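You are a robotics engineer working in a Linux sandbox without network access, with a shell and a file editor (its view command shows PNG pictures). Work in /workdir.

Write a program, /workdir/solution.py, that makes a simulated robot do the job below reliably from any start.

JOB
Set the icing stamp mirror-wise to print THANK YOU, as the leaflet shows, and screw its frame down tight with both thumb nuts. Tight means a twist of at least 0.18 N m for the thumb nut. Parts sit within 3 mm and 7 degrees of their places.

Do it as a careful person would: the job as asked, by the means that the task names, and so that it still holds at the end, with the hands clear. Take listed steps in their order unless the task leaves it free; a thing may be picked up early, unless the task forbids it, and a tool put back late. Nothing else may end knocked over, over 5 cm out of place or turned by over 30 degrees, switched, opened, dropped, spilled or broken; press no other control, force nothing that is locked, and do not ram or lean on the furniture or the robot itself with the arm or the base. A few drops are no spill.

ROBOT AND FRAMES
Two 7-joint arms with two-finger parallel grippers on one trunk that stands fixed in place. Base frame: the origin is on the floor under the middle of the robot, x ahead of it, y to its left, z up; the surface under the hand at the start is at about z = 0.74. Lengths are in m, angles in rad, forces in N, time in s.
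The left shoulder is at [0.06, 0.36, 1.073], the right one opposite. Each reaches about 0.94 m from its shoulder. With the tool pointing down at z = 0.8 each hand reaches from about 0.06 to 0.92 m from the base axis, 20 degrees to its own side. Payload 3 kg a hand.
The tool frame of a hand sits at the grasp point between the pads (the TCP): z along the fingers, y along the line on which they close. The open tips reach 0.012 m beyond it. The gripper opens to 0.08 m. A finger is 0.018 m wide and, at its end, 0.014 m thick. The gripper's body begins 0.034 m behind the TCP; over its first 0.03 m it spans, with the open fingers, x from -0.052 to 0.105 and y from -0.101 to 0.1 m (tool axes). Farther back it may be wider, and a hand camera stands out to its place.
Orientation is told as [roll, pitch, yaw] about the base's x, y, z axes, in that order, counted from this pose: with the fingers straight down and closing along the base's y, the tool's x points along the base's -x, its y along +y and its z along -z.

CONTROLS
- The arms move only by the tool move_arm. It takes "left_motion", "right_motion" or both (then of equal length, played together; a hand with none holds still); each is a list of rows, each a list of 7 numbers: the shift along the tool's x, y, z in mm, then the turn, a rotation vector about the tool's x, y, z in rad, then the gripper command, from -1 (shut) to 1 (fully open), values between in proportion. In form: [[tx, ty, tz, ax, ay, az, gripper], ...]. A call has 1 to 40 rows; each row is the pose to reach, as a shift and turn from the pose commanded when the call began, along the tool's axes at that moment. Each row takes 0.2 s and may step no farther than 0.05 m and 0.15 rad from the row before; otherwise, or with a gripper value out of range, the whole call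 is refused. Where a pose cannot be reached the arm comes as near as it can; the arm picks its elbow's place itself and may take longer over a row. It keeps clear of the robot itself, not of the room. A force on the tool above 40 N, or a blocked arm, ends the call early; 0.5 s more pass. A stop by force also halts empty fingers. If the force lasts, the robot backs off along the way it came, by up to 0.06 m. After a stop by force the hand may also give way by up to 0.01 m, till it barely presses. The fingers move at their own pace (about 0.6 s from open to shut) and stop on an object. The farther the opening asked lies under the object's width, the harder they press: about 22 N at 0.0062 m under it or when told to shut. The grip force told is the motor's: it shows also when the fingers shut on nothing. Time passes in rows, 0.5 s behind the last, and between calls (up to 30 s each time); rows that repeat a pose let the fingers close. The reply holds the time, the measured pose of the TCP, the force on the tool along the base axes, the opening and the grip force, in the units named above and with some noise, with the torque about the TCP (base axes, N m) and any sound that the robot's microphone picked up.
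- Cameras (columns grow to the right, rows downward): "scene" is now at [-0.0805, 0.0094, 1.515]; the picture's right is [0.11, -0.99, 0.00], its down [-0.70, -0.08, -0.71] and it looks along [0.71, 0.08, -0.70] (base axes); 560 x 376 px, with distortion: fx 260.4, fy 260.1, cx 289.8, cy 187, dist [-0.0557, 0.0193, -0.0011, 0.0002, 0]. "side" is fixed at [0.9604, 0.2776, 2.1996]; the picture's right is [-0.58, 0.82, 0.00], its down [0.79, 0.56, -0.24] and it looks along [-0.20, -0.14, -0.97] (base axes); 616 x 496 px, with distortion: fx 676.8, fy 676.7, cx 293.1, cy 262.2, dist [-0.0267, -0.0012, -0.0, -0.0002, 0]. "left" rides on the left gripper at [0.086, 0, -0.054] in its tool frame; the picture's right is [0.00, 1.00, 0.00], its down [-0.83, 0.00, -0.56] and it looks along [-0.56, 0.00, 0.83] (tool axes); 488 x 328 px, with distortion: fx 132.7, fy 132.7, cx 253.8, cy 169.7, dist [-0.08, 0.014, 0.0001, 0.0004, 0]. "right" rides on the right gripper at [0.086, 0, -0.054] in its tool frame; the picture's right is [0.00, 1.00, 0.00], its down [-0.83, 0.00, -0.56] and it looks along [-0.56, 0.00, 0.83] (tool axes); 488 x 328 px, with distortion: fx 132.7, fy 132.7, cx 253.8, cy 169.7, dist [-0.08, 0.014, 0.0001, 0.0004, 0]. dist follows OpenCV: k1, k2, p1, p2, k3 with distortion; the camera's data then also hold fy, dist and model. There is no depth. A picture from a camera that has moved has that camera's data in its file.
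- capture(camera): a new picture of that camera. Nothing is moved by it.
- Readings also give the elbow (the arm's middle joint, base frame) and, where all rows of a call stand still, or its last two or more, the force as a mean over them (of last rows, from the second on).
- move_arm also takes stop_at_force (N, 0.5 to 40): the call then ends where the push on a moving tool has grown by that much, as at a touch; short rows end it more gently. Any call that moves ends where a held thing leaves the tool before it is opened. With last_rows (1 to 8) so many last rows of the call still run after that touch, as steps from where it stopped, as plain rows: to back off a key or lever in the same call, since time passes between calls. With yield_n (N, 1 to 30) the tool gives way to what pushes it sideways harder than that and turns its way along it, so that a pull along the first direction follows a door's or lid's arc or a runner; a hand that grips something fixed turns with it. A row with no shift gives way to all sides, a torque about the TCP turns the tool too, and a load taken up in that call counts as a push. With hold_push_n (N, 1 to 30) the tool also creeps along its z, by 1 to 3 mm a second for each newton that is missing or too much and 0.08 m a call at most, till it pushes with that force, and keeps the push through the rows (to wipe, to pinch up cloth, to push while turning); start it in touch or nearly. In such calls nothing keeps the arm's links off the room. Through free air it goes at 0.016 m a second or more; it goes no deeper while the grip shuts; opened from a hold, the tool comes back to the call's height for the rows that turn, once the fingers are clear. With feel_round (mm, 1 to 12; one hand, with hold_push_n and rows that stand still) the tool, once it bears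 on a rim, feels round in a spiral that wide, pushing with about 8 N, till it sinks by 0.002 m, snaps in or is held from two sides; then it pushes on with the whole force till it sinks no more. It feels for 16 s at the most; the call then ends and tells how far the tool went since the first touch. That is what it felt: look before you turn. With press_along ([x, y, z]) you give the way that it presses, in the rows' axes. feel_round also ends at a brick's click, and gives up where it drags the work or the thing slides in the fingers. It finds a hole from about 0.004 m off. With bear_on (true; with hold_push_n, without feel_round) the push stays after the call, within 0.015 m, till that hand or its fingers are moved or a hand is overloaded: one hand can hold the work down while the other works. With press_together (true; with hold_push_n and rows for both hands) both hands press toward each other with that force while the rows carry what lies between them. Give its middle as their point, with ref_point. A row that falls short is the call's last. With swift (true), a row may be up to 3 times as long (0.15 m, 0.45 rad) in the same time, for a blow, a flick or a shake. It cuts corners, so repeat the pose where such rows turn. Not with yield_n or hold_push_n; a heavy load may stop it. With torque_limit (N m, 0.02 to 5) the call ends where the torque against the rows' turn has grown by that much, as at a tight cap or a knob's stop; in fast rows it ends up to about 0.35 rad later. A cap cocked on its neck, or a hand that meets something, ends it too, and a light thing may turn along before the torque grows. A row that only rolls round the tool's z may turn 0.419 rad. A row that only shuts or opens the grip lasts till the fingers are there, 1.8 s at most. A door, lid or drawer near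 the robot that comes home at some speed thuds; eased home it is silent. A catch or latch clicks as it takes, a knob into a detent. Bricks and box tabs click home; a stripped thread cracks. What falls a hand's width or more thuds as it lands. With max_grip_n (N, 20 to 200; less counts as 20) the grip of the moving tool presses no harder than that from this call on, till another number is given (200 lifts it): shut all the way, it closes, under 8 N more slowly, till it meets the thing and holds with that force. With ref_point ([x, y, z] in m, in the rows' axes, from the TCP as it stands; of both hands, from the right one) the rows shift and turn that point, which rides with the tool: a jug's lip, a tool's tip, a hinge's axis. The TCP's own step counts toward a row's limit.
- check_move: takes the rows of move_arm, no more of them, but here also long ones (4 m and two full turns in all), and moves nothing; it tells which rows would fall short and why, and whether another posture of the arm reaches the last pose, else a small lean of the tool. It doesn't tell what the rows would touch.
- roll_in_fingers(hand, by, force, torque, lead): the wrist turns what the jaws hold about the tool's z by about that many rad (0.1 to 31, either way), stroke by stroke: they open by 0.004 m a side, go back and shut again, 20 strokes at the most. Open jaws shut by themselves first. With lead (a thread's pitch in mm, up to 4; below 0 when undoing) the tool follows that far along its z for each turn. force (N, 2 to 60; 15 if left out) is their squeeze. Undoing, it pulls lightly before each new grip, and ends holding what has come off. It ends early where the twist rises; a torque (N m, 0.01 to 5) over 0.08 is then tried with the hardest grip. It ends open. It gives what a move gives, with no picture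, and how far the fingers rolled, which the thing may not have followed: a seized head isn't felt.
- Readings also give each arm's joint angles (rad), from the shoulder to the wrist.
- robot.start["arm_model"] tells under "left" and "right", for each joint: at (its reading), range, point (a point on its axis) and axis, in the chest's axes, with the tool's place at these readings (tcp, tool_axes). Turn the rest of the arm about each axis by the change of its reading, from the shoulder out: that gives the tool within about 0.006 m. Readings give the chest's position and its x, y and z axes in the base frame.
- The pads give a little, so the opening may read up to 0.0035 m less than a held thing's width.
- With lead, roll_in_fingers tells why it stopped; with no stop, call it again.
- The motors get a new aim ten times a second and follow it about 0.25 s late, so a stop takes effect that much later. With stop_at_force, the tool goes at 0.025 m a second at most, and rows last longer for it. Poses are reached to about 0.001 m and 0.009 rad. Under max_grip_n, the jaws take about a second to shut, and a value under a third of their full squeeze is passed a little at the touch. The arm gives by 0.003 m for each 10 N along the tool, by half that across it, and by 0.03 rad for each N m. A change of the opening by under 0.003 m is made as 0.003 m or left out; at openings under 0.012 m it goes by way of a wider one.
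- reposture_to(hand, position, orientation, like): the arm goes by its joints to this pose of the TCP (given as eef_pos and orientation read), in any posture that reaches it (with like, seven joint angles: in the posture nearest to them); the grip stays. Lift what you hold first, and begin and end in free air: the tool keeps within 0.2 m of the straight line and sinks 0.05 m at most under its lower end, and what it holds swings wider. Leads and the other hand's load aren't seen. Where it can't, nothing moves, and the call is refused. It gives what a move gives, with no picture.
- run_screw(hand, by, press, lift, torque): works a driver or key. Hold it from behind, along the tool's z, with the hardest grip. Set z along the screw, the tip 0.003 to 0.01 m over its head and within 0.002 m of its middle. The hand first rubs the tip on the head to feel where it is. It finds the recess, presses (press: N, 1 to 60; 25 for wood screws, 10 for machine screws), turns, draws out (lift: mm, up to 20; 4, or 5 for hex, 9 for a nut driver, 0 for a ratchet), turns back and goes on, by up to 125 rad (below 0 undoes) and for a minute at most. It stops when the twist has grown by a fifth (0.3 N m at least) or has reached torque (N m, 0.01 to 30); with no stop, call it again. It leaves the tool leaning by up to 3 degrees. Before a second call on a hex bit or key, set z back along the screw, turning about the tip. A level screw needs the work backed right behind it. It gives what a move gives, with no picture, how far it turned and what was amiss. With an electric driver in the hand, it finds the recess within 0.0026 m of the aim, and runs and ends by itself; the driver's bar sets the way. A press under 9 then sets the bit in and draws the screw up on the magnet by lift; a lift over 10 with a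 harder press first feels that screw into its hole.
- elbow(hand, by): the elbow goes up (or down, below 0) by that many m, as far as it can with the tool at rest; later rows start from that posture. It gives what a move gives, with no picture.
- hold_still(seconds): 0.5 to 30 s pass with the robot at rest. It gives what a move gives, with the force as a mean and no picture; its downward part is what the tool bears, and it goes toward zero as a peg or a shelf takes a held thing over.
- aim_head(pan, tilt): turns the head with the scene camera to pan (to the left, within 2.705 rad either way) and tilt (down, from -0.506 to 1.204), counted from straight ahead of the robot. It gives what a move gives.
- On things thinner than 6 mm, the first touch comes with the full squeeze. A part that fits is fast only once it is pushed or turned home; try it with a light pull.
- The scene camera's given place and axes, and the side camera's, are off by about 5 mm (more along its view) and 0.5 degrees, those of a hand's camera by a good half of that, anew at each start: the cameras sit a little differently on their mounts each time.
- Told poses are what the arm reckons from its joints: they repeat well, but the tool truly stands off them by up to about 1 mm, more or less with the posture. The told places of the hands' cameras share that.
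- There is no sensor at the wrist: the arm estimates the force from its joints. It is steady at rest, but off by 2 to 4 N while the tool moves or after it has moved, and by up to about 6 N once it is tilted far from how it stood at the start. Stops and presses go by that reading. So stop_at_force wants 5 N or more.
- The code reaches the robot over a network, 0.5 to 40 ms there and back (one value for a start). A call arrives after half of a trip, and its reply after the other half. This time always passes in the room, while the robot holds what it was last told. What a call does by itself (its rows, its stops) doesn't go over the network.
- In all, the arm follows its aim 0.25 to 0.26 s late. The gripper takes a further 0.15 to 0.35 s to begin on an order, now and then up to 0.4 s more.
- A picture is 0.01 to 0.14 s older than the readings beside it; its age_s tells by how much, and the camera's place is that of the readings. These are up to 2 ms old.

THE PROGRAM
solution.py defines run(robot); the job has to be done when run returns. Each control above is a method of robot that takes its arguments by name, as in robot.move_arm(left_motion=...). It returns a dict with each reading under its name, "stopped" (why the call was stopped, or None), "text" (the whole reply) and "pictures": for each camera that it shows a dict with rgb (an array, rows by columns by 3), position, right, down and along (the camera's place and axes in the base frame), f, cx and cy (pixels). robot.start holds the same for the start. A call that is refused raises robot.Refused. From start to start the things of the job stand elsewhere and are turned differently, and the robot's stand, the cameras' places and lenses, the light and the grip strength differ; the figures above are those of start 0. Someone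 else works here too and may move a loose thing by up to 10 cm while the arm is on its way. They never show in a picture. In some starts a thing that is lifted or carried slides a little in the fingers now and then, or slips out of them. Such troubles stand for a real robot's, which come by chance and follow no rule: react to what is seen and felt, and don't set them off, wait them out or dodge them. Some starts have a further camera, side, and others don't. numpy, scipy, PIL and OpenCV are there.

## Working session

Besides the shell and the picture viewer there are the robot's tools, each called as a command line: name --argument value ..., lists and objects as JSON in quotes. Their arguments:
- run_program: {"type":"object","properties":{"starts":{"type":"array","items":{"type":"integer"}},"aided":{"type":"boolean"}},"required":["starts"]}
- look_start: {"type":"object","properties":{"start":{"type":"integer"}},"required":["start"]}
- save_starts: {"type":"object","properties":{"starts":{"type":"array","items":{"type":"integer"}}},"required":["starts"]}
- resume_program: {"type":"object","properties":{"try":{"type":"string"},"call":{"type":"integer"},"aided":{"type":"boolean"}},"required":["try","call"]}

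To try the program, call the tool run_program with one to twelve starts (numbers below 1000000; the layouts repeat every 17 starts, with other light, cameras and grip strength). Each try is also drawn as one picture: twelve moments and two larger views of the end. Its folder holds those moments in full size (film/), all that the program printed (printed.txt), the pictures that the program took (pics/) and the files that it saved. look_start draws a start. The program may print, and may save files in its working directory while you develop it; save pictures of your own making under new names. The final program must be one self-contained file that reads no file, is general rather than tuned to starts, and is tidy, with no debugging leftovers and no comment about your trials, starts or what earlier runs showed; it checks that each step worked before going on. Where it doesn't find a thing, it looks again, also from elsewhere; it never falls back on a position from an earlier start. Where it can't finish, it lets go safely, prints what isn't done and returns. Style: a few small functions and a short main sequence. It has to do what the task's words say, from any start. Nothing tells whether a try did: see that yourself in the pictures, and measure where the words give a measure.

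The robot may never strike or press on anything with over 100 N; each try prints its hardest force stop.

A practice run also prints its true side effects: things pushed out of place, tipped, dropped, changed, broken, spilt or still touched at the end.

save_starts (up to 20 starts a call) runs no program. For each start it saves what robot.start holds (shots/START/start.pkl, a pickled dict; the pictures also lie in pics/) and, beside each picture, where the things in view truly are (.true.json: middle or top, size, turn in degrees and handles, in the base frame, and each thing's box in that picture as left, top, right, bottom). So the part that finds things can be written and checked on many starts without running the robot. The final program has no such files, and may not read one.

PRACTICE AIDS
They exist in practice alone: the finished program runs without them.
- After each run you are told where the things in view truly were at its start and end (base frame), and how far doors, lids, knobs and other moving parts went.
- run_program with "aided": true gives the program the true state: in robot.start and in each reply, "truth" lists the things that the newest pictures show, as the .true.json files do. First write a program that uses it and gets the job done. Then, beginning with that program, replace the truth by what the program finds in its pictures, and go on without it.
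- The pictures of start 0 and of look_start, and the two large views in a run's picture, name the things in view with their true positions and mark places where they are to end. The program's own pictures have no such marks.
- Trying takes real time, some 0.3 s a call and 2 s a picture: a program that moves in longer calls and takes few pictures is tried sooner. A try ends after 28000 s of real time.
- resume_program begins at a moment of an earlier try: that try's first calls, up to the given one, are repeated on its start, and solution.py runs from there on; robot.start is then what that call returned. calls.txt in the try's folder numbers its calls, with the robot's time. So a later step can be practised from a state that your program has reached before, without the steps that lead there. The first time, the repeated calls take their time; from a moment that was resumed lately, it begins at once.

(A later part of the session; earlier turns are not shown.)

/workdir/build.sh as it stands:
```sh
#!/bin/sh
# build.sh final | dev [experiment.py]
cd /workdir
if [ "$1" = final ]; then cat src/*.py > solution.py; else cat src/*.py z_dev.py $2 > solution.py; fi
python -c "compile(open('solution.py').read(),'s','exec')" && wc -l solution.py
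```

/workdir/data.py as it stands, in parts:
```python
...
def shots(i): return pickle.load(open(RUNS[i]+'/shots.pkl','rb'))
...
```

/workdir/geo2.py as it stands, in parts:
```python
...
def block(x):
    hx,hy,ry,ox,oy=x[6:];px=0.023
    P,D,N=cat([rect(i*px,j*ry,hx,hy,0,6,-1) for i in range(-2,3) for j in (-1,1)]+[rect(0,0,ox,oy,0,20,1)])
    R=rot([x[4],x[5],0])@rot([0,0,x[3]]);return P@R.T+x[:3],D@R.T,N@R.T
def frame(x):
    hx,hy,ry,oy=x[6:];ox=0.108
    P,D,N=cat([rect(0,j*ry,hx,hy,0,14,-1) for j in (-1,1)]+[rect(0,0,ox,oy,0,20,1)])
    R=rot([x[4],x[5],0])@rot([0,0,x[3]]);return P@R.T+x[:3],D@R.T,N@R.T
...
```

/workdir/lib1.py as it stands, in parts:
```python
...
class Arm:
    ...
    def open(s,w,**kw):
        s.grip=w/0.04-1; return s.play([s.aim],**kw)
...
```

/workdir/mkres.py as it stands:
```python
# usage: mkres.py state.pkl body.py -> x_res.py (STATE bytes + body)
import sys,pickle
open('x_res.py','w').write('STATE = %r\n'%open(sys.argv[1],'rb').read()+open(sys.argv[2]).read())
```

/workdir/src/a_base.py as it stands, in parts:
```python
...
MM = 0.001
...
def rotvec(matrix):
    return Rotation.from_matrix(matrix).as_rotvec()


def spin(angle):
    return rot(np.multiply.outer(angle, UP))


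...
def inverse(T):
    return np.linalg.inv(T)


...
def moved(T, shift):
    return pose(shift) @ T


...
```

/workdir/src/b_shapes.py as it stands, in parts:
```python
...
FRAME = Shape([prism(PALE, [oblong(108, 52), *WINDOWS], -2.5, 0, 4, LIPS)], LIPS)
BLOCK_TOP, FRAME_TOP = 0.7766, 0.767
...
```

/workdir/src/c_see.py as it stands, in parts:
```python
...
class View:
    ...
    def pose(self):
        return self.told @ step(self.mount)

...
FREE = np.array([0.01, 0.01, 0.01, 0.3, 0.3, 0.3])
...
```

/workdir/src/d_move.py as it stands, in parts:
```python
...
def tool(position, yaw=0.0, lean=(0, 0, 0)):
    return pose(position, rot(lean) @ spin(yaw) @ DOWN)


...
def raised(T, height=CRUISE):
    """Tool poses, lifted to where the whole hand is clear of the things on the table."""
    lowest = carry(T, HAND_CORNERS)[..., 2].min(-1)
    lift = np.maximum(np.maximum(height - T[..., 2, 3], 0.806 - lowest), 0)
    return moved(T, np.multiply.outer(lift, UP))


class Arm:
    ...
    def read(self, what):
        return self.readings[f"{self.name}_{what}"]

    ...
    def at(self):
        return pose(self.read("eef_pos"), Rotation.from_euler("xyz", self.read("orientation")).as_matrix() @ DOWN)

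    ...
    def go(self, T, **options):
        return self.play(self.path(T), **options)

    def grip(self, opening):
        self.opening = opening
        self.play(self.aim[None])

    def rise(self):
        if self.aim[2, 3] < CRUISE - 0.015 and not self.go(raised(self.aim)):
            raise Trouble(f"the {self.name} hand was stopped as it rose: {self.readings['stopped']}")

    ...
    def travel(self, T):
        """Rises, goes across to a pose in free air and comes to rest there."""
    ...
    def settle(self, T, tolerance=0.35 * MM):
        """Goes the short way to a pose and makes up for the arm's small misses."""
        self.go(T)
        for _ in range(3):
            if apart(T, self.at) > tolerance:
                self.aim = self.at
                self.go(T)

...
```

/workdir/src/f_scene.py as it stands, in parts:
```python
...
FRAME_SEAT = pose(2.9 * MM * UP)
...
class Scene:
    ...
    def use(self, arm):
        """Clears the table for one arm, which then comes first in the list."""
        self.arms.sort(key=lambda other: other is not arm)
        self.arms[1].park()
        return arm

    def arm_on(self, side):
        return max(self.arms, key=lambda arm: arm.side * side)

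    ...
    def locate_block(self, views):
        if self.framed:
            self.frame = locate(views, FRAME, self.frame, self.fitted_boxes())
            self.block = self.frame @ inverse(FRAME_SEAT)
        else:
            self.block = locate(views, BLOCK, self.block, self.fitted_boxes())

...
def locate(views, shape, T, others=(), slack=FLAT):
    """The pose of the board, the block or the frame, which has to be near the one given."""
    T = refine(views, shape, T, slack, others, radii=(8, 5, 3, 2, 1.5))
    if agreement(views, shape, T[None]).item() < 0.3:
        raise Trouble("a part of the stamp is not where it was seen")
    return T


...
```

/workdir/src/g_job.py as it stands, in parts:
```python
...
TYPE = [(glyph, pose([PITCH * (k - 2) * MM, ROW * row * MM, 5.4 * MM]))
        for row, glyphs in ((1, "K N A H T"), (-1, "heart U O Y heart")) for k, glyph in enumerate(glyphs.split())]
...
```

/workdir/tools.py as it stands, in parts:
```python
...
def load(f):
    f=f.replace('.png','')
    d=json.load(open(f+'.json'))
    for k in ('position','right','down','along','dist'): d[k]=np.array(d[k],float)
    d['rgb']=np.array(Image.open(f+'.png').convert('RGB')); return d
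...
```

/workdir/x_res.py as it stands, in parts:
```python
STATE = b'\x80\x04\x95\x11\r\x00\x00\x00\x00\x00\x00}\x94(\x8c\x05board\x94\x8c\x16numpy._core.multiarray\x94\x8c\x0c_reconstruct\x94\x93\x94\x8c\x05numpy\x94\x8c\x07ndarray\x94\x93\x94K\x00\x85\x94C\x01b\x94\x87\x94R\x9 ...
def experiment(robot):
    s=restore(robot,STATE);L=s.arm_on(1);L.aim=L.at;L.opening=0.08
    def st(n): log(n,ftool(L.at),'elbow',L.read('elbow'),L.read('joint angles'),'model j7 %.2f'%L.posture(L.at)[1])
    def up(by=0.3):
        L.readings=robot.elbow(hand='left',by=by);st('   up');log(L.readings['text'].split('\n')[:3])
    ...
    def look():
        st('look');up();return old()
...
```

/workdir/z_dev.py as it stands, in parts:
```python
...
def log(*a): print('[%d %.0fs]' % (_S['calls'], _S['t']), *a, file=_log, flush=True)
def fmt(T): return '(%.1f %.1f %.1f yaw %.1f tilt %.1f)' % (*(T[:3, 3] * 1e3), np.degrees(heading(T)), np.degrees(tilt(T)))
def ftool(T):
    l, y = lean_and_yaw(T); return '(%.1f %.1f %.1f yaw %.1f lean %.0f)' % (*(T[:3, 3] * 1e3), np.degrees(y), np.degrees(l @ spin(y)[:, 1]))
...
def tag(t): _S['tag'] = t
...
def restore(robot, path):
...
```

```bash
cd /workdir && cut -c1-200 runs/020_start15/log.txt | grep -v "locate" | head -120; ls runs/020_start15
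```

```text
[6 9s] overview (692.7 3.7 752.0 yaw -89.2 tilt 0.0) (751.6 6.7 776.6 yaw -89.0 tilt 0.0) (598.7 4.0 767.0 yaw -88.7 tilt 0.0)
[15 24s] mount right [-0.67  0.13 -3.82 -5.92  0.21  0.32] (756.5 8.7 776.6 yaw -88.7 tilt 0.0) TRUE stamp block d=[ 0.5  0.3 -5.6] yaw -89.0 tilt 0
[28 50s] mount left [ 0.85  0.83  1.6  -6.15  1.56  0.51] (756.8 8.8 776.6 yaw -89.2 tilt 0.0) TRUE stamp block d=[ 0.2  0.2 -5.6] yaw -89.0 tilt 0
[34 62s]   go True (734.6 8.4 785.9 yaw 0.9 lean 0) err [0.17 0.19 0.2 ] F [-2.3, -0.6, 2.1]
[35 63s]   go True (721.6 8.2 785.9 yaw 0.9 lean 0) err [-0.13  0.68 -0.2 ] F [-1.3, 1.5, -0.1]
[38 65s] drawn (748.3 8.6 776.6 yaw -89.4 tilt 0.0) TRUE stamp block d=[-0.3 -0.6 -5.6] yaw -89.0 tilt 0
[38 65s] survey
[80 121s] loose H:0.52(602,-270) K:0.94(699,161) N:0.56(529,214) Y:0.66(823,-278) O:0.76(626,212) nut:0.86(659,-160) A:0.89(578,-218) heart:1.07(570,275) nut:0.88(684,303) T:0.74(703,208) heart:0.99(8
[80 121s] STATE bring K
[92 172s] examine left K -> K 1.12 (698.7 160.3 762.0 yaw -111.2 tilt 0.0) TRUE letter k tile d=[ 0.3 -0.3  2. ] yaw -111.0 tilt 0
[92 172s]  take left (698.7 160.3 772.0 yaw -111.2 lean 0) open 39 cost 2.7
[98 184s]   in hand letter k tile [-0.41  0.57  7.7 ] yaw -111.0 tilt 0 w 0.0192
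[98 184s]  held [-0.27 -0.    9.7 ] width 0.0192 37.7
[101 187s]   in hand letter k tile [-0.2   0.13  7.9 ] yaw -89.0 tilt 0 w 0.0192
[102 189s]   go True (768.7 54.7 799.7 yaw -89.5 lean 0) err [0.23 0.7  0.3 ] F [-0.4, -0.9, 0.9]
[107 192s]   go True (768.7 54.7 791.2 yaw -89.5 lean 0) err [ 0.53 -0.7   0.4 ] F [-1.0, 0.9, 3.1]
[110 195s]  check True (-46.1 22.1 5.4 yaw -1.2 tilt 0.0) TRUE letter k tile d=[ 0.2 -0.1  2. ] yaw -89.0 tilt 0
[110 195s] STATE bring N
[117 206s] examine left N -> N 1.15 (529.4 213.9 762.0 yaw 127.0 tilt 0.0) TRUE letter n tile d=[0.6 0.1 2. ] yaw -52.0 tilt 0
[117 206s]  take left (529.4 213.9 772.0 yaw -53.0 lean 0) open 39 cost 2.7
[124 220s]   in hand letter n tile [-0.   -0.16  8.3 ] yaw -53.0 tilt 0 w 0.0192
[124 220s]  held [ 0.3  0.  10.3] width 0.0192 38.3
[127 224s]   in hand letter n tile [-0.61 -0.43  8.8 ] yaw -89.0 tilt 0 w 0.0192
[128 226s]   go True (768.9 30.7 800.3 yaw -89.5 lean 0) err [0.69 0.68 0.3 ] F [0.0, 0.7, 1.6]
[133 229s]   go True (768.9 30.7 791.8 yaw -89.5 lean 0) err [ 0.19 -0.22  0.6 ] F [0.0, 0.8, 2.9]
[136 232s]  check True (-22.7 21.6 5.4 yaw -179.7 tilt 0.0) TRUE letter n tile d=[ 0.4 -0.5  2. ] yaw -89.0 tilt 0
[136 232s] STATE bring A
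[146 249s] examine right A -> A 1.28 (578.9 -217.7 762.0 yaw -130.6 tilt 0.0) TRUE letter a tile d=[ 0.1 -0.3  2. ] yaw -131.0 tilt 0
[146 249s]  take right (578.9 -217.7 772.0 yaw 49.4 lean 0) open 39 cost 2.7
[152 263s]   in hand letter a tile [-0.38 -0.6   8.  ] yaw -131.0 tilt 0 w 0.0192
[152 263s]  held [ 0.09  0.   10.  ] width 0.0192 38.1
[155 267s]   in hand letter a tile [ 0.58 -0.58  7.9 ] yaw -90.0 tilt 0 w 0.0192
[156 268s]   go True (769.1 7.7 800.0 yaw 90.9 lean 0) err [ 0.14 -0.34  0.1 ] F [0.4, -0.8, -1.9]
[161 272s]   go True (769.1 7.7 791.5 yaw 90.9 lean 0) err [ 0.14 -0.54  0.6 ] F [-1.1, 0.1, -0.5]
[164 274s]  check True (0.2 22.0 5.4 yaw -1.5 tilt 0.0) TRUE letter a tile d=[ 1.1 -0.   2. ] yaw -89.0 tilt 0
[164 274s] STATE bring H
[174 288s] examine right H -> H 1.15 (602.2 -269.3 762.0 yaw 170.6 tilt 0.0) TRUE letter h tile d=[ 0.8 -0.7  2. ] yaw 171.0 tilt 0
[174 288s]  take right (602.2 -269.3 772.0 yaw 170.6 lean 0) open 39 cost 2.7
[179 297s]   in hand letter h tile [ 1.05 -0.29  8.4 ] yaw 171.0 tilt 0 w 0.0192
[179 297s]  held [ 0.38  0.   10.4 ] width 0.0192 38.1
[182 301s]   in hand letter h tile [ 1.09 -0.49  8.5 ] yaw 92.0 tilt 0 w 0.0192
[183 303s]   go True (769.1 -15.0 800.4 yaw 90.9 lean -0) err [-0.68  0.05  0.5 ] F [0.2, -0.2, -0.6]
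[186 305s]   go True (769.1 -15.0 791.9 yaw 90.9 lean -0) err [0.02 0.15 0.5 ] F [0.5, 0.7, 2.6]
[189 308s]  check True (22.9 21.9 5.4 yaw -179.5 tilt 0.0) TRUE letter h tile d=[ 0.2 -0.7  2. ] yaw 91.0 tilt 0
[189 308s] STATE bring T
[202 328s] examine left T -> T 1.07 (702.8 207.4 762.0 yaw -103.8 tilt 0.0) TRUE letter t tile d=[ 0.2 -0.4  2. ] yaw -103.0 tilt 0
[202 328s]  fitting cost 144.5
[202 328s]  regrasp cost 13.9 left (588.0 -234.0 769.0 yaw 180.0 lean 0)
[202 328s]  take left (702.8 207.4 769.0 yaw -103.8 lean 0) open 39 cost 1.8
[208 340s]   in hand letter t tile [-0.86 -0.19  5.6 ] yaw -104.0 tilt 0 w 0.0192
[208 340s]  held [-0.58  0.    7.6 ] width 0.0192 37.7
[226 371s] examine right T -> T 1.11 (587.1 -233.7 762.0 yaw 179.2 tilt 0.0) TRUE letter t tile d=[-0.1 -0.3  2. ] yaw 180.0 tilt 0
[226 371s]  take right (587.1 -233.7 772.0 yaw -0.8 lean 0) open 39 cost 2.7
[235 388s]   in hand letter t tile [ 0.3  -0.04  7.5 ] yaw 179.0 tilt 0 w 0.0192
[235 388s]  held [0.23 0.   9.5 ] width 0.0192 37.7
[238 392s]   in hand letter t tile [ 0.62 -0.46  7.7 ] yaw -89.0 tilt 0 w 0.0192
[239 394s]   go True (769.0 -38.3 799.5 yaw 90.8 lean -0) err [ 0.47 -0.07  0.8 ] F [-1.4, -0.8, -0.3]
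[244 398s]   go True (769.0 -38.3 791.0 yaw 90.8 lean -0) err [0.17 0.13 0.8 ] F [-1.5, 0.0, 0.8]
[247 400s]  check True (46.4 22.0 5.4 yaw -1.0 tilt 0.0) TRUE letter t tile d=[ 0.9 -0.   2. ] yaw -89.0 tilt 0
[247 400s] STATE bring heart
[257 416s] examine left heart -> heart 1.32 (570.3 274.6 762.0 yaw -162.1 tilt 0.0) TRUE heart tile d=[0.7 0.4 2. ] yaw -162.0 tilt 0
[257 416s]  take left (570.3 274.6 772.0 yaw -162.1 lean 0) open 39 cost 2.7
[264 428s]   in hand heart tile [ 0.8 -0.   8. ] yaw -162.0 tilt 0 w 0.0192
[264 428s]  held [ 0.34  0.   10.  ] width 0.0192 37.4
[267 432s]   in hand heart tile [-0.39  0.49  8.5 ] yaw -89.0 tilt 1 w 0.0192
[268 434s]   go True (724.4 52.2 800.0 yaw -89.8 lean 0) err [-0.14 -0.41  0.2 ] F [0.2, 0.1, 1.8]
[273 438s]   go True (724.4 52.2 791.5 yaw -89.8 lean 0) err [0.66 0.19 0.8 ] F [-2.0, 1.6, 2.7]
[276 440s]  check True (-46.0 -22.0 5.4 yaw -1.9 tilt 0.0) TRUE heart tile d=[ 0.6 -0.9  2. ] yaw -90.0 tilt 0
[276 440s] STATE bring U
[289 463s] loose Y:0.66(823,-278) O:0.76(626,212) nut:0.86(659,-160) nut:0.88(684,303) heart:0.99(859,-16) tile:0.27(484,-311) tile:0.26(590,-26) tile:0.37(642,101) tile:0.27(601,31)
[289 463s] examine left tile -> nothing TRUE letter o tile d=[ 68.5 121.8  -4.1] yaw -41.0 tilt 0
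[295 499s] overview (695.9 6.2 752.0 yaw -88.9 tilt 0.0) (746.0 6.2 776.6 yaw -89.4 tilt 0.0) (600.8 5.4 767.0 yaw -88.9 tilt 0.0)
[295 499s] survey
[338 557s] loose Y:0.66(823,-278) O:0.76(626,212) nut:0.86(659,-160) nut:0.88(684,303) heart:0.99(859,-16) U:0.51(727,-326) tile:0.25(459,-283) tile:0.26(590,35) tile:0.29(556,88) tile:0.28(644,-88)
[348 606s] examine right U -> U 0.99 (727.7 -325.7 750.0 yaw -158.4 tilt 0.0) TRUE letter u tile d=[ 0.3 -0.3  2. ] yaw -159.0 tilt 0
[348 606s]  take right (727.7 -325.7 760.0 yaw 21.6 lean 0) open 33 cost 3.3
[356 622s]   in hand letter u tile [ 0.49 -0.84  8.21] yaw -159.0 tilt 0 w 0.0192
[356 622s]  held [ 0.31  0.   10.2 ] width 0.0192 38.0
[359 626s]   in hand letter u tile [ 0.61 -0.56  8.7 ] yaw -89.0 tilt 0 w 0.0192
[360 628s]   go True (724.8 30.0 800.2 yaw 90.7 lean -0) err [-0.66 -0.47  0.1 ] F [-0.1, 1.1, 1.3]
[365 632s]   go True (724.8 30.0 791.7 yaw 90.7 lean -0) err [-0.06  0.43  0.4 ] F [0.8, 0.4, 0.7]
[368 634s]  check True (-23.2 -22.0 5.4 yaw -2.3 tilt 0.0) TRUE letter u tile d=[0.1 0.5 2. ] yaw -89.0 tilt 0
[368 634s] STATE bring O
[381 655s] examine left O -> O 1.18 (626.6 210.8 762.0 yaw 138.7 tilt 0.0) TRUE letter o tile d=[0.4 0.2 2. ] yaw -41.0 tilt 0
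[381 655s]  take left (626.6 210.8 772.0 yaw -41.3 lean 0) open 39 cost 2.7
[389 670s]   in hand letter o tile [-0.27 -0.16  7.7 ] yaw -42.0 tilt 0 w 0.0192
[389 670s]  held [-0.09  0.    9.7 ] width 0.0192 37.4
[392 673s]   in hand letter o tile [-0.61 -0.22  7.9 ] yaw -90.0 tilt 0 w 0.0192
[393 675s]   go True (725.2 6.7 799.7 yaw -89.7 lean 0) err [-0.04 -0.16 -0.5 ] F [-1.6, 0.8, 2.1]
[398 679s]   go True (725.2 6.7 791.2 yaw -89.7 lean 0) err [-0.04  0.14  0.2 ] F [-1.4, 0.5, 3.1]
[401 681s]  check True (0.3 -22.4 5.4 yaw -179.8 tilt 0.0) TRUE letter o tile d=[-0.  -0.4  2. ] yaw -90.0 tilt 0
[401 681s] STATE bring Y
[414 702s] examine right Y -> Y 1.08 (823.6 -278.9 762.0 yaw 2.5 tilt 0.0) TRUE letter y tile d=[ 0.4 -0.1  2. ] yaw 2.0 tilt 0
[414 702s]  take right (823.6 -278.9 772.0 yaw -177.5 lean 0) open 39 cost 2.7
[420 712s]   in hand letter y tile [0.19 0.51 8.3 ] yaw 2.0 tilt 0 w 0.0192
[420 712s]  held [-0.22  0.   10.3 ] width 0.0192 37.8
[423 718s]   in hand letter y tile [-0.62 -0.91  8.6 ] yaw -90.0 tilt 0 w 0.0192
[424 720s]   go True (725.2 -17.1 800.3 yaw 90.8 lean -0) err [ 0.5   0.38 -0.2 ] F [0.9, 0.5, -0.7]
[429 724s]   go True (725.2 -17.1 791.8 yaw 90.8 lean -0) err [-0.6   0.18  0.9 ] F [1.4, 0.9, 0.6]
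[432 726s]  check True (23.0 -22.8 5.4 yaw -1.4 tilt 0.0) TRUE letter y tile d=[0.7 0.  2. ] yaw -90.0 tilt 0
[432 726s] STATE bring heart
[439 737s] examine right heart -> heart 1.23 (859.4 -15.8 762.0 yaw -121.3 tilt 0.0) TRUE heart tile d=[ 0.6 -0.2  2. ] yaw -121.0 tilt 0
[439 737s]  fitting cost 738.7
[439 737s]  regrasp cost 31.4 right (574.1 244.1 775.7 yaw -135.0 lean 32)
[439 737s]  take right (856.8 -15.4 775.7 yaw 171.2 lean 32) open 39 cost 17.6
[445 748s]   in hand heart tile [ 0.67  0.9  14.5 ] yaw -101.0 tilt 11 w 0.0192
[445 748s]  held [-5.16 -0.   13.16] width 0.0192 38.3
[464 780s] examine left heart -> heart 1.29 (580.4 248.5 762.0 yaw -48.5 tilt 0.0) TRUE heart tile d=[0.6 0.5 2. ] yaw -48.0 tilt 0
[464 780s]  take left (580.4 248.5 772.0 yaw -48.5 lean 0) open 39 cost 2.7
[472 796s]   in hand heart tile [ 0.09 -0.27  7.8 ] yaw -48.0 tilt 0 w 0.0192
[472 796s]  held [ 0.26 -0.    9.8 ] width 0.0192 37.4
[475 800s]   in hand heart tile [-0.2  0.4  7.8] yaw -89.0 tilt 0 w 0.0192
[476 802s]   go True (725.7 -39.6 799.8 yaw -89.6 lean 0) err [ 0.15  0.12 -1.  ] F [0.7, 0.5, 2.1]
[481 806s]   go True (725.7 -39.6 791.3 yaw -89.6 lean 0) err [1.05 0.42 0.5 ] F [-0.8, 0.4, 2.8]
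[484 808s]  check True (46.3 -22.1 5.4 yaw 0.1 tilt 0.0) TRUE heart tile d=[1.  0.3 2. ] yaw -90.0 tilt 0
[486 813s] END real 943 cpu 323 pictures 118 elbows 0.4572 -0.4242 43
calls.txt
film
film.png
log.txt
pics
printed.txt
solution.py
state_110.pkl
state_136.pkl
state_164.pkl
state_189.pkl
state_247.pkl
state_276.pkl
state_368.pkl
state_401.pkl
state_432.pkl
state_80.pkl
views.pkl
```

```bash
cd /workdir && python - <<'E'
import pickle,glob
for f in sorted(glob.glob('runs/01[34]_start*/shots.pkl')):
    S=pickle.load(open(f,'rb'));out={}
    for s in S:
        tr=s.get('truth') if isinstance(s,dict) else [x for x in s if isinstance(x,list) and x and isinstance(x[0],dict)]
        if tr and isinstance(tr[0],list): tr=tr[0]
        for t in tr or []:
            if not any(w in t['name'] for w in ('tile','nut','stamp','rest')): out[t['name']]=t.get('centre')
    print(f,out)
E
grep locate runs/020_start15/log.txt | cut -c1-120 | head -50
```

```text
runs/013_start0/shots.pkl {'blue prep board': [0.709, 0.113, 0.746], 'door lever': [0.389, 0.722, 1.021]}
runs/013_start1/shots.pkl {'blue prep board': [0.705, -0.055, 0.746], 'door lever': [0.389, 0.572, 1.021]}
runs/013_start2/shots.pkl {'blue prep board': [0.7, 0.109, 0.746], 'door lever': [0.389, 0.722, 1.021]}
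runs/013_start3/shots.pkl {'blue prep board': [0.705, 0.045, 0.746], 'door lever': [0.389, 0.672, 1.021]}
runs/013_start4/shots.pkl {'blue prep board': [0.703, -0.004, 0.746], 'door lever': [0.389, 0.622, 1.021]}
runs/013_start5/shots.pkl {'blue prep board': [0.703, 0.013, 0.746], 'door lever': [0.389, 0.672, 1.021]}
runs/014_start10/shots.pkl {'blue prep board': [0.703, 0.014, 0.746], 'door lever': [0.389, 0.622, 1.021]}
runs/014_start11/shots.pkl {'blue prep board': [0.71, 0.091, 0.746], 'door lever': [0.389, 0.722, 1.021]}
runs/014_start12/shots.pkl {'blue prep board': [0.71, 0.008, 0.746], 'door lever': [0.389, 0.622, 1.021]}
runs/014_start13/shots.pkl {'blue prep board': [0.698, 0.1, 0.746], 'door lever': [0.389, 0.722, 1.021]}
runs/014_start14/shots.pkl {'blue prep board': [0.719, 0.106, 0.746], 'door lever': [0.389, 0.722, 1.021]}
runs/014_start15/shots.pkl {'blue prep board': [0.697, 0.007, 0.746], 'door lever': [0.389, 0.622, 1.021]}
runs/014_start16/shots.pkl {'blue prep board': [0.707, -0.05, 0.746], 'door lever': [0.389, 0.572, 1.021]}
runs/014_start26/shots.pkl {'blue prep board': [0.69, 0.095, 0.746], 'door lever': [0.389, 0.722, 1.021]}
runs/014_start6/shots.pkl {'blue prep board': [0.702, -0.02, 0.746], 'door lever': [0.389, 0.622, 1.021]}
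runs/014_start7/shots.pkl {'blue prep board': [0.698, 0.103, 0.746], 'door lever': [0.389, 0.722, 1.021]}
runs/014_start8/shots.pkl {'blue prep board': [0.703, 0.056, 0.746], 'door lever': [0.389, 0.672, 1.021]}
[6 9s]   locate BOARD 2 0.86 moved [ 0.74 -0.26  0.  ] 0.78
[6 9s]   locate FRAME 2 0.96 moved [-1.26 -0.04  0.  ] -1.18
[6 9s]   locate BLOCK 2 0.72 moved [-0.36 -1.33  0.  ] -1.46
[33 60s]   locate BLOCK 1 0.79 moved [-0.22 -0.06  0.  ] 0.05
[38 65s]   locate BLOCK 1 0.79 moved [ 0.78 -0.73  0.  ] -0.28
[80 121s]   locate BOARD 16 0.77 moved [3.26 3.42 0.  ] 0.35
[80 121s]   locate FRAME 16 0.88 moved [1.8  1.52 0.  ] -0.10
[101 187s]   locate BLOCK 1 0.66 moved [-1.19 -0.37  0.  ] -0.07
[110 195s]   locate BLOCK 1 0.73 moved [ 0.02 -0.42  0.  ] -0.06
[127 224s]   locate BLOCK 1 0.65 moved [ 0.03 -0.    0.  ] 0.07
[136 232s]   locate BLOCK 1 0.74 moved [ 0.08 -0.2   0.  ] 0.02
[155 267s]   locate BLOCK 1 0.80 moved [-0.13 -0.31  0.  ] 0.37
[164 274s]   locate BLOCK 1 0.81 moved [-0.16 -0.44  0.  ] -0.02
[182 301s]   locate BLOCK 1 0.67 moved [-0.18  0.35  0.  ] 0.02
[189 308s]   locate BLOCK 1 0.69 moved [-0.14  0.04  0.  ] -0.16
[238 392s]   locate BLOCK 1 0.66 moved [-0.22 -0.15  0.  ] 0.09
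[247 400s]   locate BLOCK 1 0.66 moved [ 0.12 -0.    0.  ] -0.08
[267 432s]   locate BLOCK 1 0.63 moved [ 0.07 -0.51  0.  ] -0.60
[276 440s]   locate BLOCK 1 0.68 moved [0.01 0.39 0.  ] 0.07
[295 499s]   locate BOARD 2 0.94 moved [-0.08 -1.84  0.  ] 1.11
[295 499s]   locate FRAME 2 0.96 moved [-3.2  -2.62  0.  ] 1.12
[295 499s]   locate BLOCK 2 0.60 moved [ 1.99 -1.8   0.  ] 0.61
[338 557s]   locate BOARD 16 0.81 moved [-0.11  1.33  0.  ] 0.07
[338 557s]   locate FRAME 16 0.89 moved [-0.28  0.51  0.  ] 0.08
[359 626s]   locate BLOCK 1 0.71 moved [1.05 0.72 0.  ] 0.08
[368 634s]   locate BLOCK 1 0.71 moved [ 0.09 -0.38  0.  ] -0.02
[392 673s]   locate BLOCK 1 0.64 moved [0.12 0.16 0.  ] -0.34
[401 681s]   locate BLOCK 1 0.68 moved [0.16 0.14 0.  ] 0.03
[423 718s]   locate BLOCK 1 0.58 moved [-0.52 -0.4   0.  ] 0.40
[432 726s]   locate BLOCK 1 0.59 moved [ 0.01 -0.26  0.  ] -0.15
[475 800s]   locate BLOCK 1 0.61 moved [0.41 0.63 0.  ] -0.19
[484 808s]   locate BLOCK 1 0.61 moved [0.41 0.45 0.  ] 0.05
```

View /workdir/runs/020_start15/film.png

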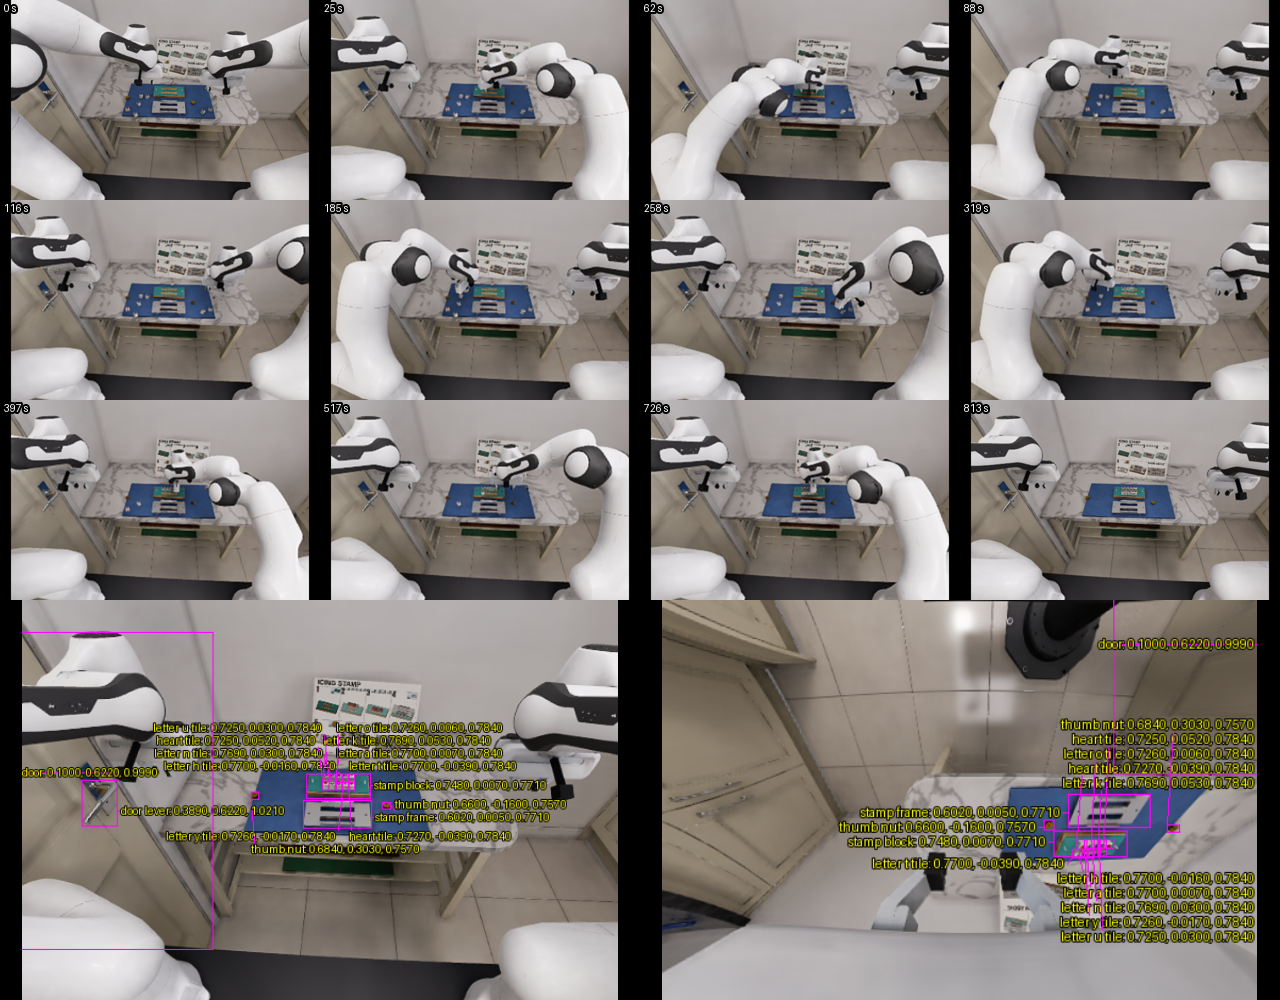

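```bash
cd /workdir
python - <<'E'
import pickle,numpy as np
exec(open('/workdir/rv.py').read())
d=pickle.load(open('/workdir/runs/020_start15/state_432.pkl','rb'))
d['fitted']=list(TYPE);d['loose']=[t for t in d['loose'] if t[1]=='nut']
home=lambda s:tool([0.42,0.4*s,1.08])
d['arms']=[(n,m,o,home(1 if n=='left' else -1),e) for n,m,o,a,e in d['arms']]
d['block']=pose([0.748,0.007,BLOCK_TOP],d['block'][:3,:3])
pickle.dump(d,open('/workdir/v/state_tiles15.pkl','wb'))
E
cat > x3.py <<'E'
def truth(word):
    return ' '.join('%s %s yaw %s tilt %s'%(t['name'],t['centre'],t['yaw'],t['tilt']) for t in _S['last'] if word in t['name'])
def experiment(robot):
    s=restore(robot,STATE);A=s.use(s.arm_on(1));tag('frame')
    lip=tool([0,-50.5*MM,13*MM],0)
    A.opening=0.014
    A.travel(raised(s.block@FRAME_SEAT@lip));v=A.look();s.locate_block([v]);log('block',fmt(s.block),truth('stamp'))
    A.settle(moved(s.block@FRAME_SEAT@lip,[0,0,0.022]));v=A.look();s.locate_block([v]);log('block',fmt(s.block),truth('stamp'))
    A.travel(raised(s.frame@lip));v=A.look();s.frame=locate([v],FRAME,s.frame);log('frame',fmt(s.frame))
    A.go(s.frame@lip,stop_at_force=8);A.settle(s.frame@lip);A.grip(0);log(A.read('width'),ftool(A.at))
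    def held():
        v=A.look();F=locate([v],FRAME,A.at@inverse(lip),slack=FREE);H=inverse(A.at@inverse(lip))@F
        log('held',H[:3,3]*1e3,np.degrees(rotvec(H[:3,:3])),truth('stamp'));return inverse(A.at)@F
    held();A.rise();held()
    goal=s.block@FRAME_SEAT@lip
    A.travel(raised(goal))
    for dx,dy,da in ((0,0,0),(0.8,0,0),(0,0.8,0),(0,-0.8,0),(0,0,0.8),(1.6,0,0),(0,1.6,0),(0,-1.6,0),(0,0,1.6),(0,0,0)):
        G=s.block@FRAME_SEAT@pose([dx*MM,dy*MM,0],spin(np.radians(da)))@lip
        A.settle(moved(G,[0,0,0.022]));log('TRY',dx,dy,da,ftool(A.at));held()
        A.go(G,stop_at_force=8);held()
        A.go(moved(G,[0,0,0.022]))
E
python mkres.py v/state_tiles15.pkl x3.py && ./build.sh dev x_res.py
```

```text
1292 solution.py
```

resume_program --try "020_start15" --call 486 --aided true

```text
start 15: the program ran to its end; ended at 883 s after 97 calls; force stops 0; side effects: stamp frame is still touched; picture: runs/021_start15/film.png
truly, at the start (base frame, m): stamp block middle [0.757, 0.009, 0.771], turned -89.0 degrees; letter t tile middle [0.703, 0.207, 0.764], turned -103.0 degrees; letter h tile middle [0.603, -0.27, 0.764], turned 171.0 degrees; letter a tile middle [0.579, -0.218, 0.764], turned -131.0 degrees; letter n tile middle [0.53, 0.214, 0.764], turned -52.0 degrees; letter k tile middle [0.699, 0.16, 0.764], turned -111.0 degrees; heart tile middle [0.86, -0.016, 0.764], turned -121.0 degrees; letter y tile middle [0.824, -0.279, 0.764], turned 2.0 degrees; letter o tile middle [0.627, 0.211, 0.764], turned -41.0 degrees; letter u tile middle [0.728, -0.326, 0.752], turned -159.0 degrees; heart tile middle [0.571, 0.275, 0.764], turned -162.0 degrees; stamp frame middle [0.602, 0.005, 0.771], turned -89.0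 degrees; thumb nut middle [0.684, 0.303, 0.757], turned 170.0 degrees; thumb nut middle [0.66, -0.16, 0.757], turned 177.0 degrees; frame rest middle [0.602, 0.005, 0.758], turned -89.0 degrees; blue prep board middle [0.697, 0.007, 0.746], turned -89.0 degrees
truly, at the end (base frame, m): stamp block middle [0.746, 0.007, 0.771], turned -90.0 degrees; letter t tile middle [0.768, -0.039, 0.784], turned -90.0 degrees; letter h tile middle [0.768, -0.017, 0.784], turned 90.0 degrees; letter a tile middle [0.768, 0.007, 0.784], turned -90.0 degrees; letter n tile middle [0.768, 0.03, 0.784], turned -90.0 degrees; letter k tile middle [0.768, 0.053, 0.784], turned -90.0 degrees; heart tile middle [0.724, -0.039, 0.784], turned -90.0 degrees; letter y tile middle [0.724, -0.017, 0.784], turned -90.0 degrees; letter o tile middle [0.724, 0.006, 0.784], turned -90.0 degrees; letter u tile middle [0.724, 0.029, 0.784], turned -90.0 degrees; heart tile middle [0.724, 0.052, 0.784], turned -90.0 degrees; stamp frame middle [0.746, 0.008, 0.804], turned -90.0 degrees; thumb nut middle [0.684, 0.303, 0.757], turned 170.0 degrees; thumb nut middle [0.66, -0.16, 0.757], turned 177.0 degrees; blue prep board middle [0.697, 0.007, 0.746], turned -89.0 degrees; frame rest middle [0.603, 0.005, 0.758], turned -89.0 degrees
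truly, parts that move: door lever turns from 0 (shut) to 40 (open) degrees: -0 at the start, -0 to -0 on the way, -0 at the end; door turns from 0 (shut) to 100 (open) degrees: 0 at the start, 0 to 0 on the way, 0 at the end
```

```bash
cd /workdir && cut -c1-250 runs/021_start15/log.txt | grep -v "in hand" | sed 's/stamp //g'
```

```text
[4 818s]   locate BLOCK 1 0.69 moved [-0.86 -0.18  0.  ] -0.12
[4 818s] block (747.1 6.8 776.6 yaw -89.5 tilt 0.0) block [0.748, 0.007, 0.771] yaw -89.0 tilt 0 frame [0.602, 0.005, 0.771] yaw -89.0 tilt 0
[9 821s]   locate BLOCK 1 0.62 moved [0.24 0.29 0.  ] -0.10
[9 821s] block (747.4 7.1 776.6 yaw -89.6 tilt 0.0) block [0.748, 0.007, 0.771] yaw -89.0 tilt 0 frame [0.602, 0.005, 0.771] yaw -89.0 tilt 0
[12 824s]   locate FRAME 1 0.93 moved [ 1.2  -0.14  0.  ] -0.16
[12 824s] frame (601.7 5.7 767.0 yaw -89.0 tilt 0.0)
[13 827s]   go True (551.2 4.8 780.0 yaw -89.0 lean 0) err [-0.22 -0.23  1.2 ] F [-1.3, -1.7, 1.7]
[18 831s] 0.0027 (551.8 4.8 780.4 yaw -88.7 lean 0)
[19 831s]   locate FRAME 1 0.83 moved [-0.6   0.07  1.88] -0.61
[19 831s] held [-0.08 -0.61  1.87] [ 0.88 -1.15 -0.61] block [0.748, 0.007, 0.771] yaw -89.0 tilt 0 frame [0.602, 0.005, 0.771] yaw -89.0 tilt 0
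[21 832s]   locate FRAME 1 0.89 moved [-0.28 -0.13  0.14] -0.33
[21 832s] held [ 0.12 -0.29  0.13] [ 0.23 -0.11 -0.33] block [0.748, 0.007, 0.771] yaw -89.0 tilt 0 frame [0.602, 0.005, 0.825] yaw -89.0 tilt 1
[24 835s] TRY 0 0 0 (696.9 6.6 814.7 yaw -89.7 lean -0)
[25 835s]   locate FRAME 1 0.76 moved [-0.71  0.23  1.31] -0.53
[25 835s] held [-0.23 -0.7   1.32] [ 0.67 -1.25 -0.52] block [0.748, 0.007, 0.771] yaw -89.0 tilt 0 frame [0.747, 0.007, 0.805] yaw -90.0 tilt 0
[26 837s]   go True (696.9 6.8 792.5 yaw -89.6 lean 0) err [-0.38 -0.06  0.4 ] F [1.1, -0.7, 2.1]
[27 837s]   locate FRAME 1 0.61 moved [-0.43  0.13  0.36] -0.38
[27 837s] held [-0.13 -0.43  0.36] [ 0.52 -0.29 -0.38] block [0.748, 0.007, 0.771] yaw -89.0 tilt 0 frame [0.747, 0.007, 0.784] yaw -90.0 tilt 0
[29 838s] TRY 0.8 0 0 (697.1 6.0 814.4 yaw -89.7 lean -0)
[30 838s]   locate FRAME 1 0.78 moved [-0.65  0.15  1.09] -0.52
[30 838s] held [-0.15 -0.65  1.09] [ 0.03 -1.05 -0.52] block [0.747, 0.007, 0.771] yaw -89.0 tilt 0 frame [0.748, 0.006, 0.805] yaw -90.0 tilt 1
[31 840s]   go True (696.9 6.0 792.5 yaw -89.6 lean 0) err [0.11 0.34 0.7 ] F [-0.3, 0.8, -0.7]
[32 840s]   locate FRAME 1 0.59 moved [-0.54  0.1   0.09] -0.32
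[32 840s] held [-0.11 -0.54  0.09] [ 0.35 -0.15 -0.32] block [0.747, 0.007, 0.771] yaw -89.0 tilt 0 frame [0.748, 0.006, 0.784] yaw -90.0 tilt 0
[37 844s] TRY 0 0.8 0 (697.3 6.4 814.0 yaw -89.3 lean -0)
[38 844s]   locate FRAME 1 0.76 moved [-0.8   0.21  1.26] -0.53
[38 844s] held [-0.22 -0.79  1.26] [ 0.32 -1.26 -0.52] block [0.747, 0.007, 0.771] yaw -89.0 tilt 0 frame [0.748, 0.007, 0.805] yaw -89.0 tilt 0
[39 845s]   go True (697.7 6.8 792.5 yaw -89.6 lean 0) err [-0.38 -0.27  0.3 ] F [-0.2, -0.6, -0.1]
[40 845s]   locate FRAME 1 0.61 moved [-0.53  0.07 -0.01] -0.40
[40 845s] held [-0.08 -0.53 -0.01] [ 0.24 -0.18 -0.4 ] block [0.747, 0.007, 0.771] yaw -89.0 tilt 0 frame [0.748, 0.007, 0.784] yaw -89.0 tilt 0
[45 849s] TRY 0 -0.8 0 (696.7 6.7 814.9 yaw -89.3 lean -0)
[46 849s]   locate FRAME 1 0.77 moved [-0.72  0.19  0.85] -0.53
[46 849s] held [-0.19 -0.72  0.85] [-0.1  -0.98 -0.53] block [0.747, 0.007, 0.771] yaw -89.0 tilt 0 frame [0.747, 0.007, 0.806] yaw -89.0 tilt 1
[47 850s]   go True (696.1 6.8 792.5 yaw -89.6 lean 0) err [0.72 0.64 0.4 ] F [-0.6, 0.6, 0.8]
[48 850s]   locate FRAME 1 0.61 moved [-0.63 -0.09  0.33] -0.49
[48 850s] held [ 0.08 -0.63  0.33] [ 0.32 -0.33 -0.49] block [0.747, 0.007, 0.771] yaw -89.0 tilt 0 frame [0.747, 0.007, 0.784] yaw -89.0 tilt 0
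[53 854s] TRY 0 0 0.8 (697.1 6.0 814.6 yaw -88.9 lean -0)
[54 854s]   locate FRAME 1 0.76 moved [-0.78  0.15  1.38] -0.58
[54 854s] held [-0.16 -0.78  1.38] [ 0.46 -1.31 -0.58] block [0.747, 0.007, 0.771] yaw -89.0 tilt 0 frame [0.748, 0.006, 0.805] yaw -89.0 tilt 0
[55 856s]   go True (696.9 6.1 792.5 yaw -88.8 lean 0) err [ 0.31 -0.56  0.5 ] F [-1.8, 0.2, -1.9]
[56 856s]   locate FRAME 1 0.61 moved [-0.58 -0.01  0.37] -0.52
[56 856s] held [-0.   -0.58  0.37] [ 0.43 -0.32 -0.52] block [0.747, 0.007, 0.771] yaw -89.0 tilt 0 frame [0.748, 0.006, 0.784] yaw -89.0 tilt 0
[61 860s] TRY 1.6 0 0 (697.8 5.6 814.6 yaw -89.9 lean 0)
[62 860s]   locate FRAME 1 0.77 moved [-0.65  0.14  0.97] -0.46
[62 860s] held [-0.15 -0.65  0.97] [-0.14 -0.99 -0.46] block [0.747, 0.007, 0.771] yaw -89.0 tilt 0 frame [0.748, 0.005, 0.805] yaw -90.0 tilt 1
[63 861s]   go True (696.9 5.2 792.5 yaw -89.6 lean 0) err [0.81 0.54 0.1 ] F [-1.0, -0.9, 1.4]
[64 861s]   locate FRAME 1 0.62 moved [-0.64 -0.02  0.5 ] -0.36
[64 861s] held [ 0.02 -0.64  0.5 ] [ 0.58 -0.35 -0.35] block [0.748, 0.006, 0.771] yaw -89.0 tilt 0 frame [0.748, 0.006, 0.784] yaw -90.0 tilt 0
[69 865s] TRY 0 1.6 0 (698.4 6.8 814.3 yaw -89.8 lean -0)
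[70 865s]   locate FRAME 1 0.77 moved [-0.69  0.22  1.19] -0.44
[70 865s] held [-0.22 -0.69  1.19] [-0.01 -1.23 -0.44] block [0.748, 0.006, 0.771] yaw -89.0 tilt 0 frame [0.749, 0.006, 0.805] yaw -90.0 tilt 0
[71 866s]   go True (698.5 6.8 792.5 yaw -89.6 lean 0) err [-0.18  0.03  0.2 ] F [-1.7, -0.6, 0.2]
[72 866s]   locate FRAME 1 0.63 moved [-0.54  0.05  0.47] -0.32
[72 866s] held [-0.05 -0.53  0.47] [ 0.58 -0.18 -0.32] block [0.748, 0.006, 0.771] yaw -90.0 tilt 0 frame [0.749, 0.007, 0.784] yaw -90.0 tilt 0
[77 870s] TRY 0 -1.6 0 (695.4 6.8 814.7 yaw -89.8 lean 0)
[78 870s]   locate FRAME 1 0.77 moved [-0.19  0.36  1.4 ] -0.22
[78 870s] held [-0.36 -0.19  1.4 ] [-0.3  -1.23 -0.22] block [0.748, 0.006, 0.771] yaw -90.0 tilt 0 frame [0.746, 0.007, 0.805] yaw -90.0 tilt 1
[79 872s]   go True (695.3 6.7 792.5 yaw -89.6 lean 0) err [-0.38  0.95  0.  ] F [0.0, 0.7, 0.6]
[80 872s]   locate FRAME 1 0.64 moved [-0.44 -0.02  0.63] -0.42
[80 872s] held [ 0.01 -0.44  0.63] [ 0.68 -1.05 -0.41] block [0.746, 0.007, 0.771] yaw -90.0 tilt 0 frame [0.746, 0.008, 0.784] yaw -90.0 tilt 0
[85 876s] TRY 0 0 1.6 (697.2 5.3 814.3 yaw -88.3 lean -0)
[86 876s]   locate FRAME 1 0.84 moved [-0.56  0.13  0.59] -0.40
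[86 876s] held [-0.14 -0.55  0.6 ] [ 0.06 -1.4  -0.4 ] block [0.746, 0.007, 0.771] yaw -90.0 tilt 0 frame [0.748, 0.006, 0.805] yaw -88.0 tilt 1
[87 877s]     move_arm ["stopped in row 1 (left hand): the force on the tool changed by as much as was asked; the commanded pose now lies on the row's line, as far along as the tool got"]
[87 877s]   go False (696.9 5.4 792.5 yaw -88.0 lean 0) err [ 0.29 -0.15 19.  ] F [0.3, -0.3, 2.0]
[88 877s]   locate FRAME 1 0.82 moved [-0.61  0.08  0.98] -0.52
[88 877s] held [-0.09 -0.6   0.98] [ 0.49 -1.36 -0.5 ] block [0.746, 0.007, 0.771] yaw -90.0 tilt 0 frame [0.748, 0.006, 0.803] yaw -88.0 tilt 1
[93 880s] TRY 0 0 0 (696.8 7.2 815.0 yaw -89.6 lean 0)
[94 880s]   locate FRAME 1 0.81 moved [-0.53  0.27  1.15] -0.43
[94 880s] held [-0.27 -0.53  1.15] [ 0.17 -1.89 -0.43] block [0.746, 0.007, 0.771] yaw -90.0 tilt 0 frame [0.747, 0.007, 0.806] yaw -90.0 tilt 1
[95 882s]     move_arm ["stopped in row 1 (left hand): the force on the tool changed by as much as was asked; the commanded pose now lies on the row's line, as far along as the tool got"]
[95 882s]   go False (696.9 6.8 792.5 yaw -89.6 lean 0) err [ 1.02  0.04 16.7 ] F [0.0, -1.3, 0.5]
[96 882s]   locate FRAME 1 0.77 moved [-0.24  0.    1.15] -0.34
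[96 882s] held [ 0.   -0.22  1.15] [ 0.86 -1.18 -0.32] block [0.746, 0.007, 0.771] yaw -90.0 tilt 0 frame [0.749, 0.007, 0.802] yaw -90.0 tilt 2
[97 882s] END real 140 cpu 2 pictures 25 elbows 0.419 -0.3749 1
```

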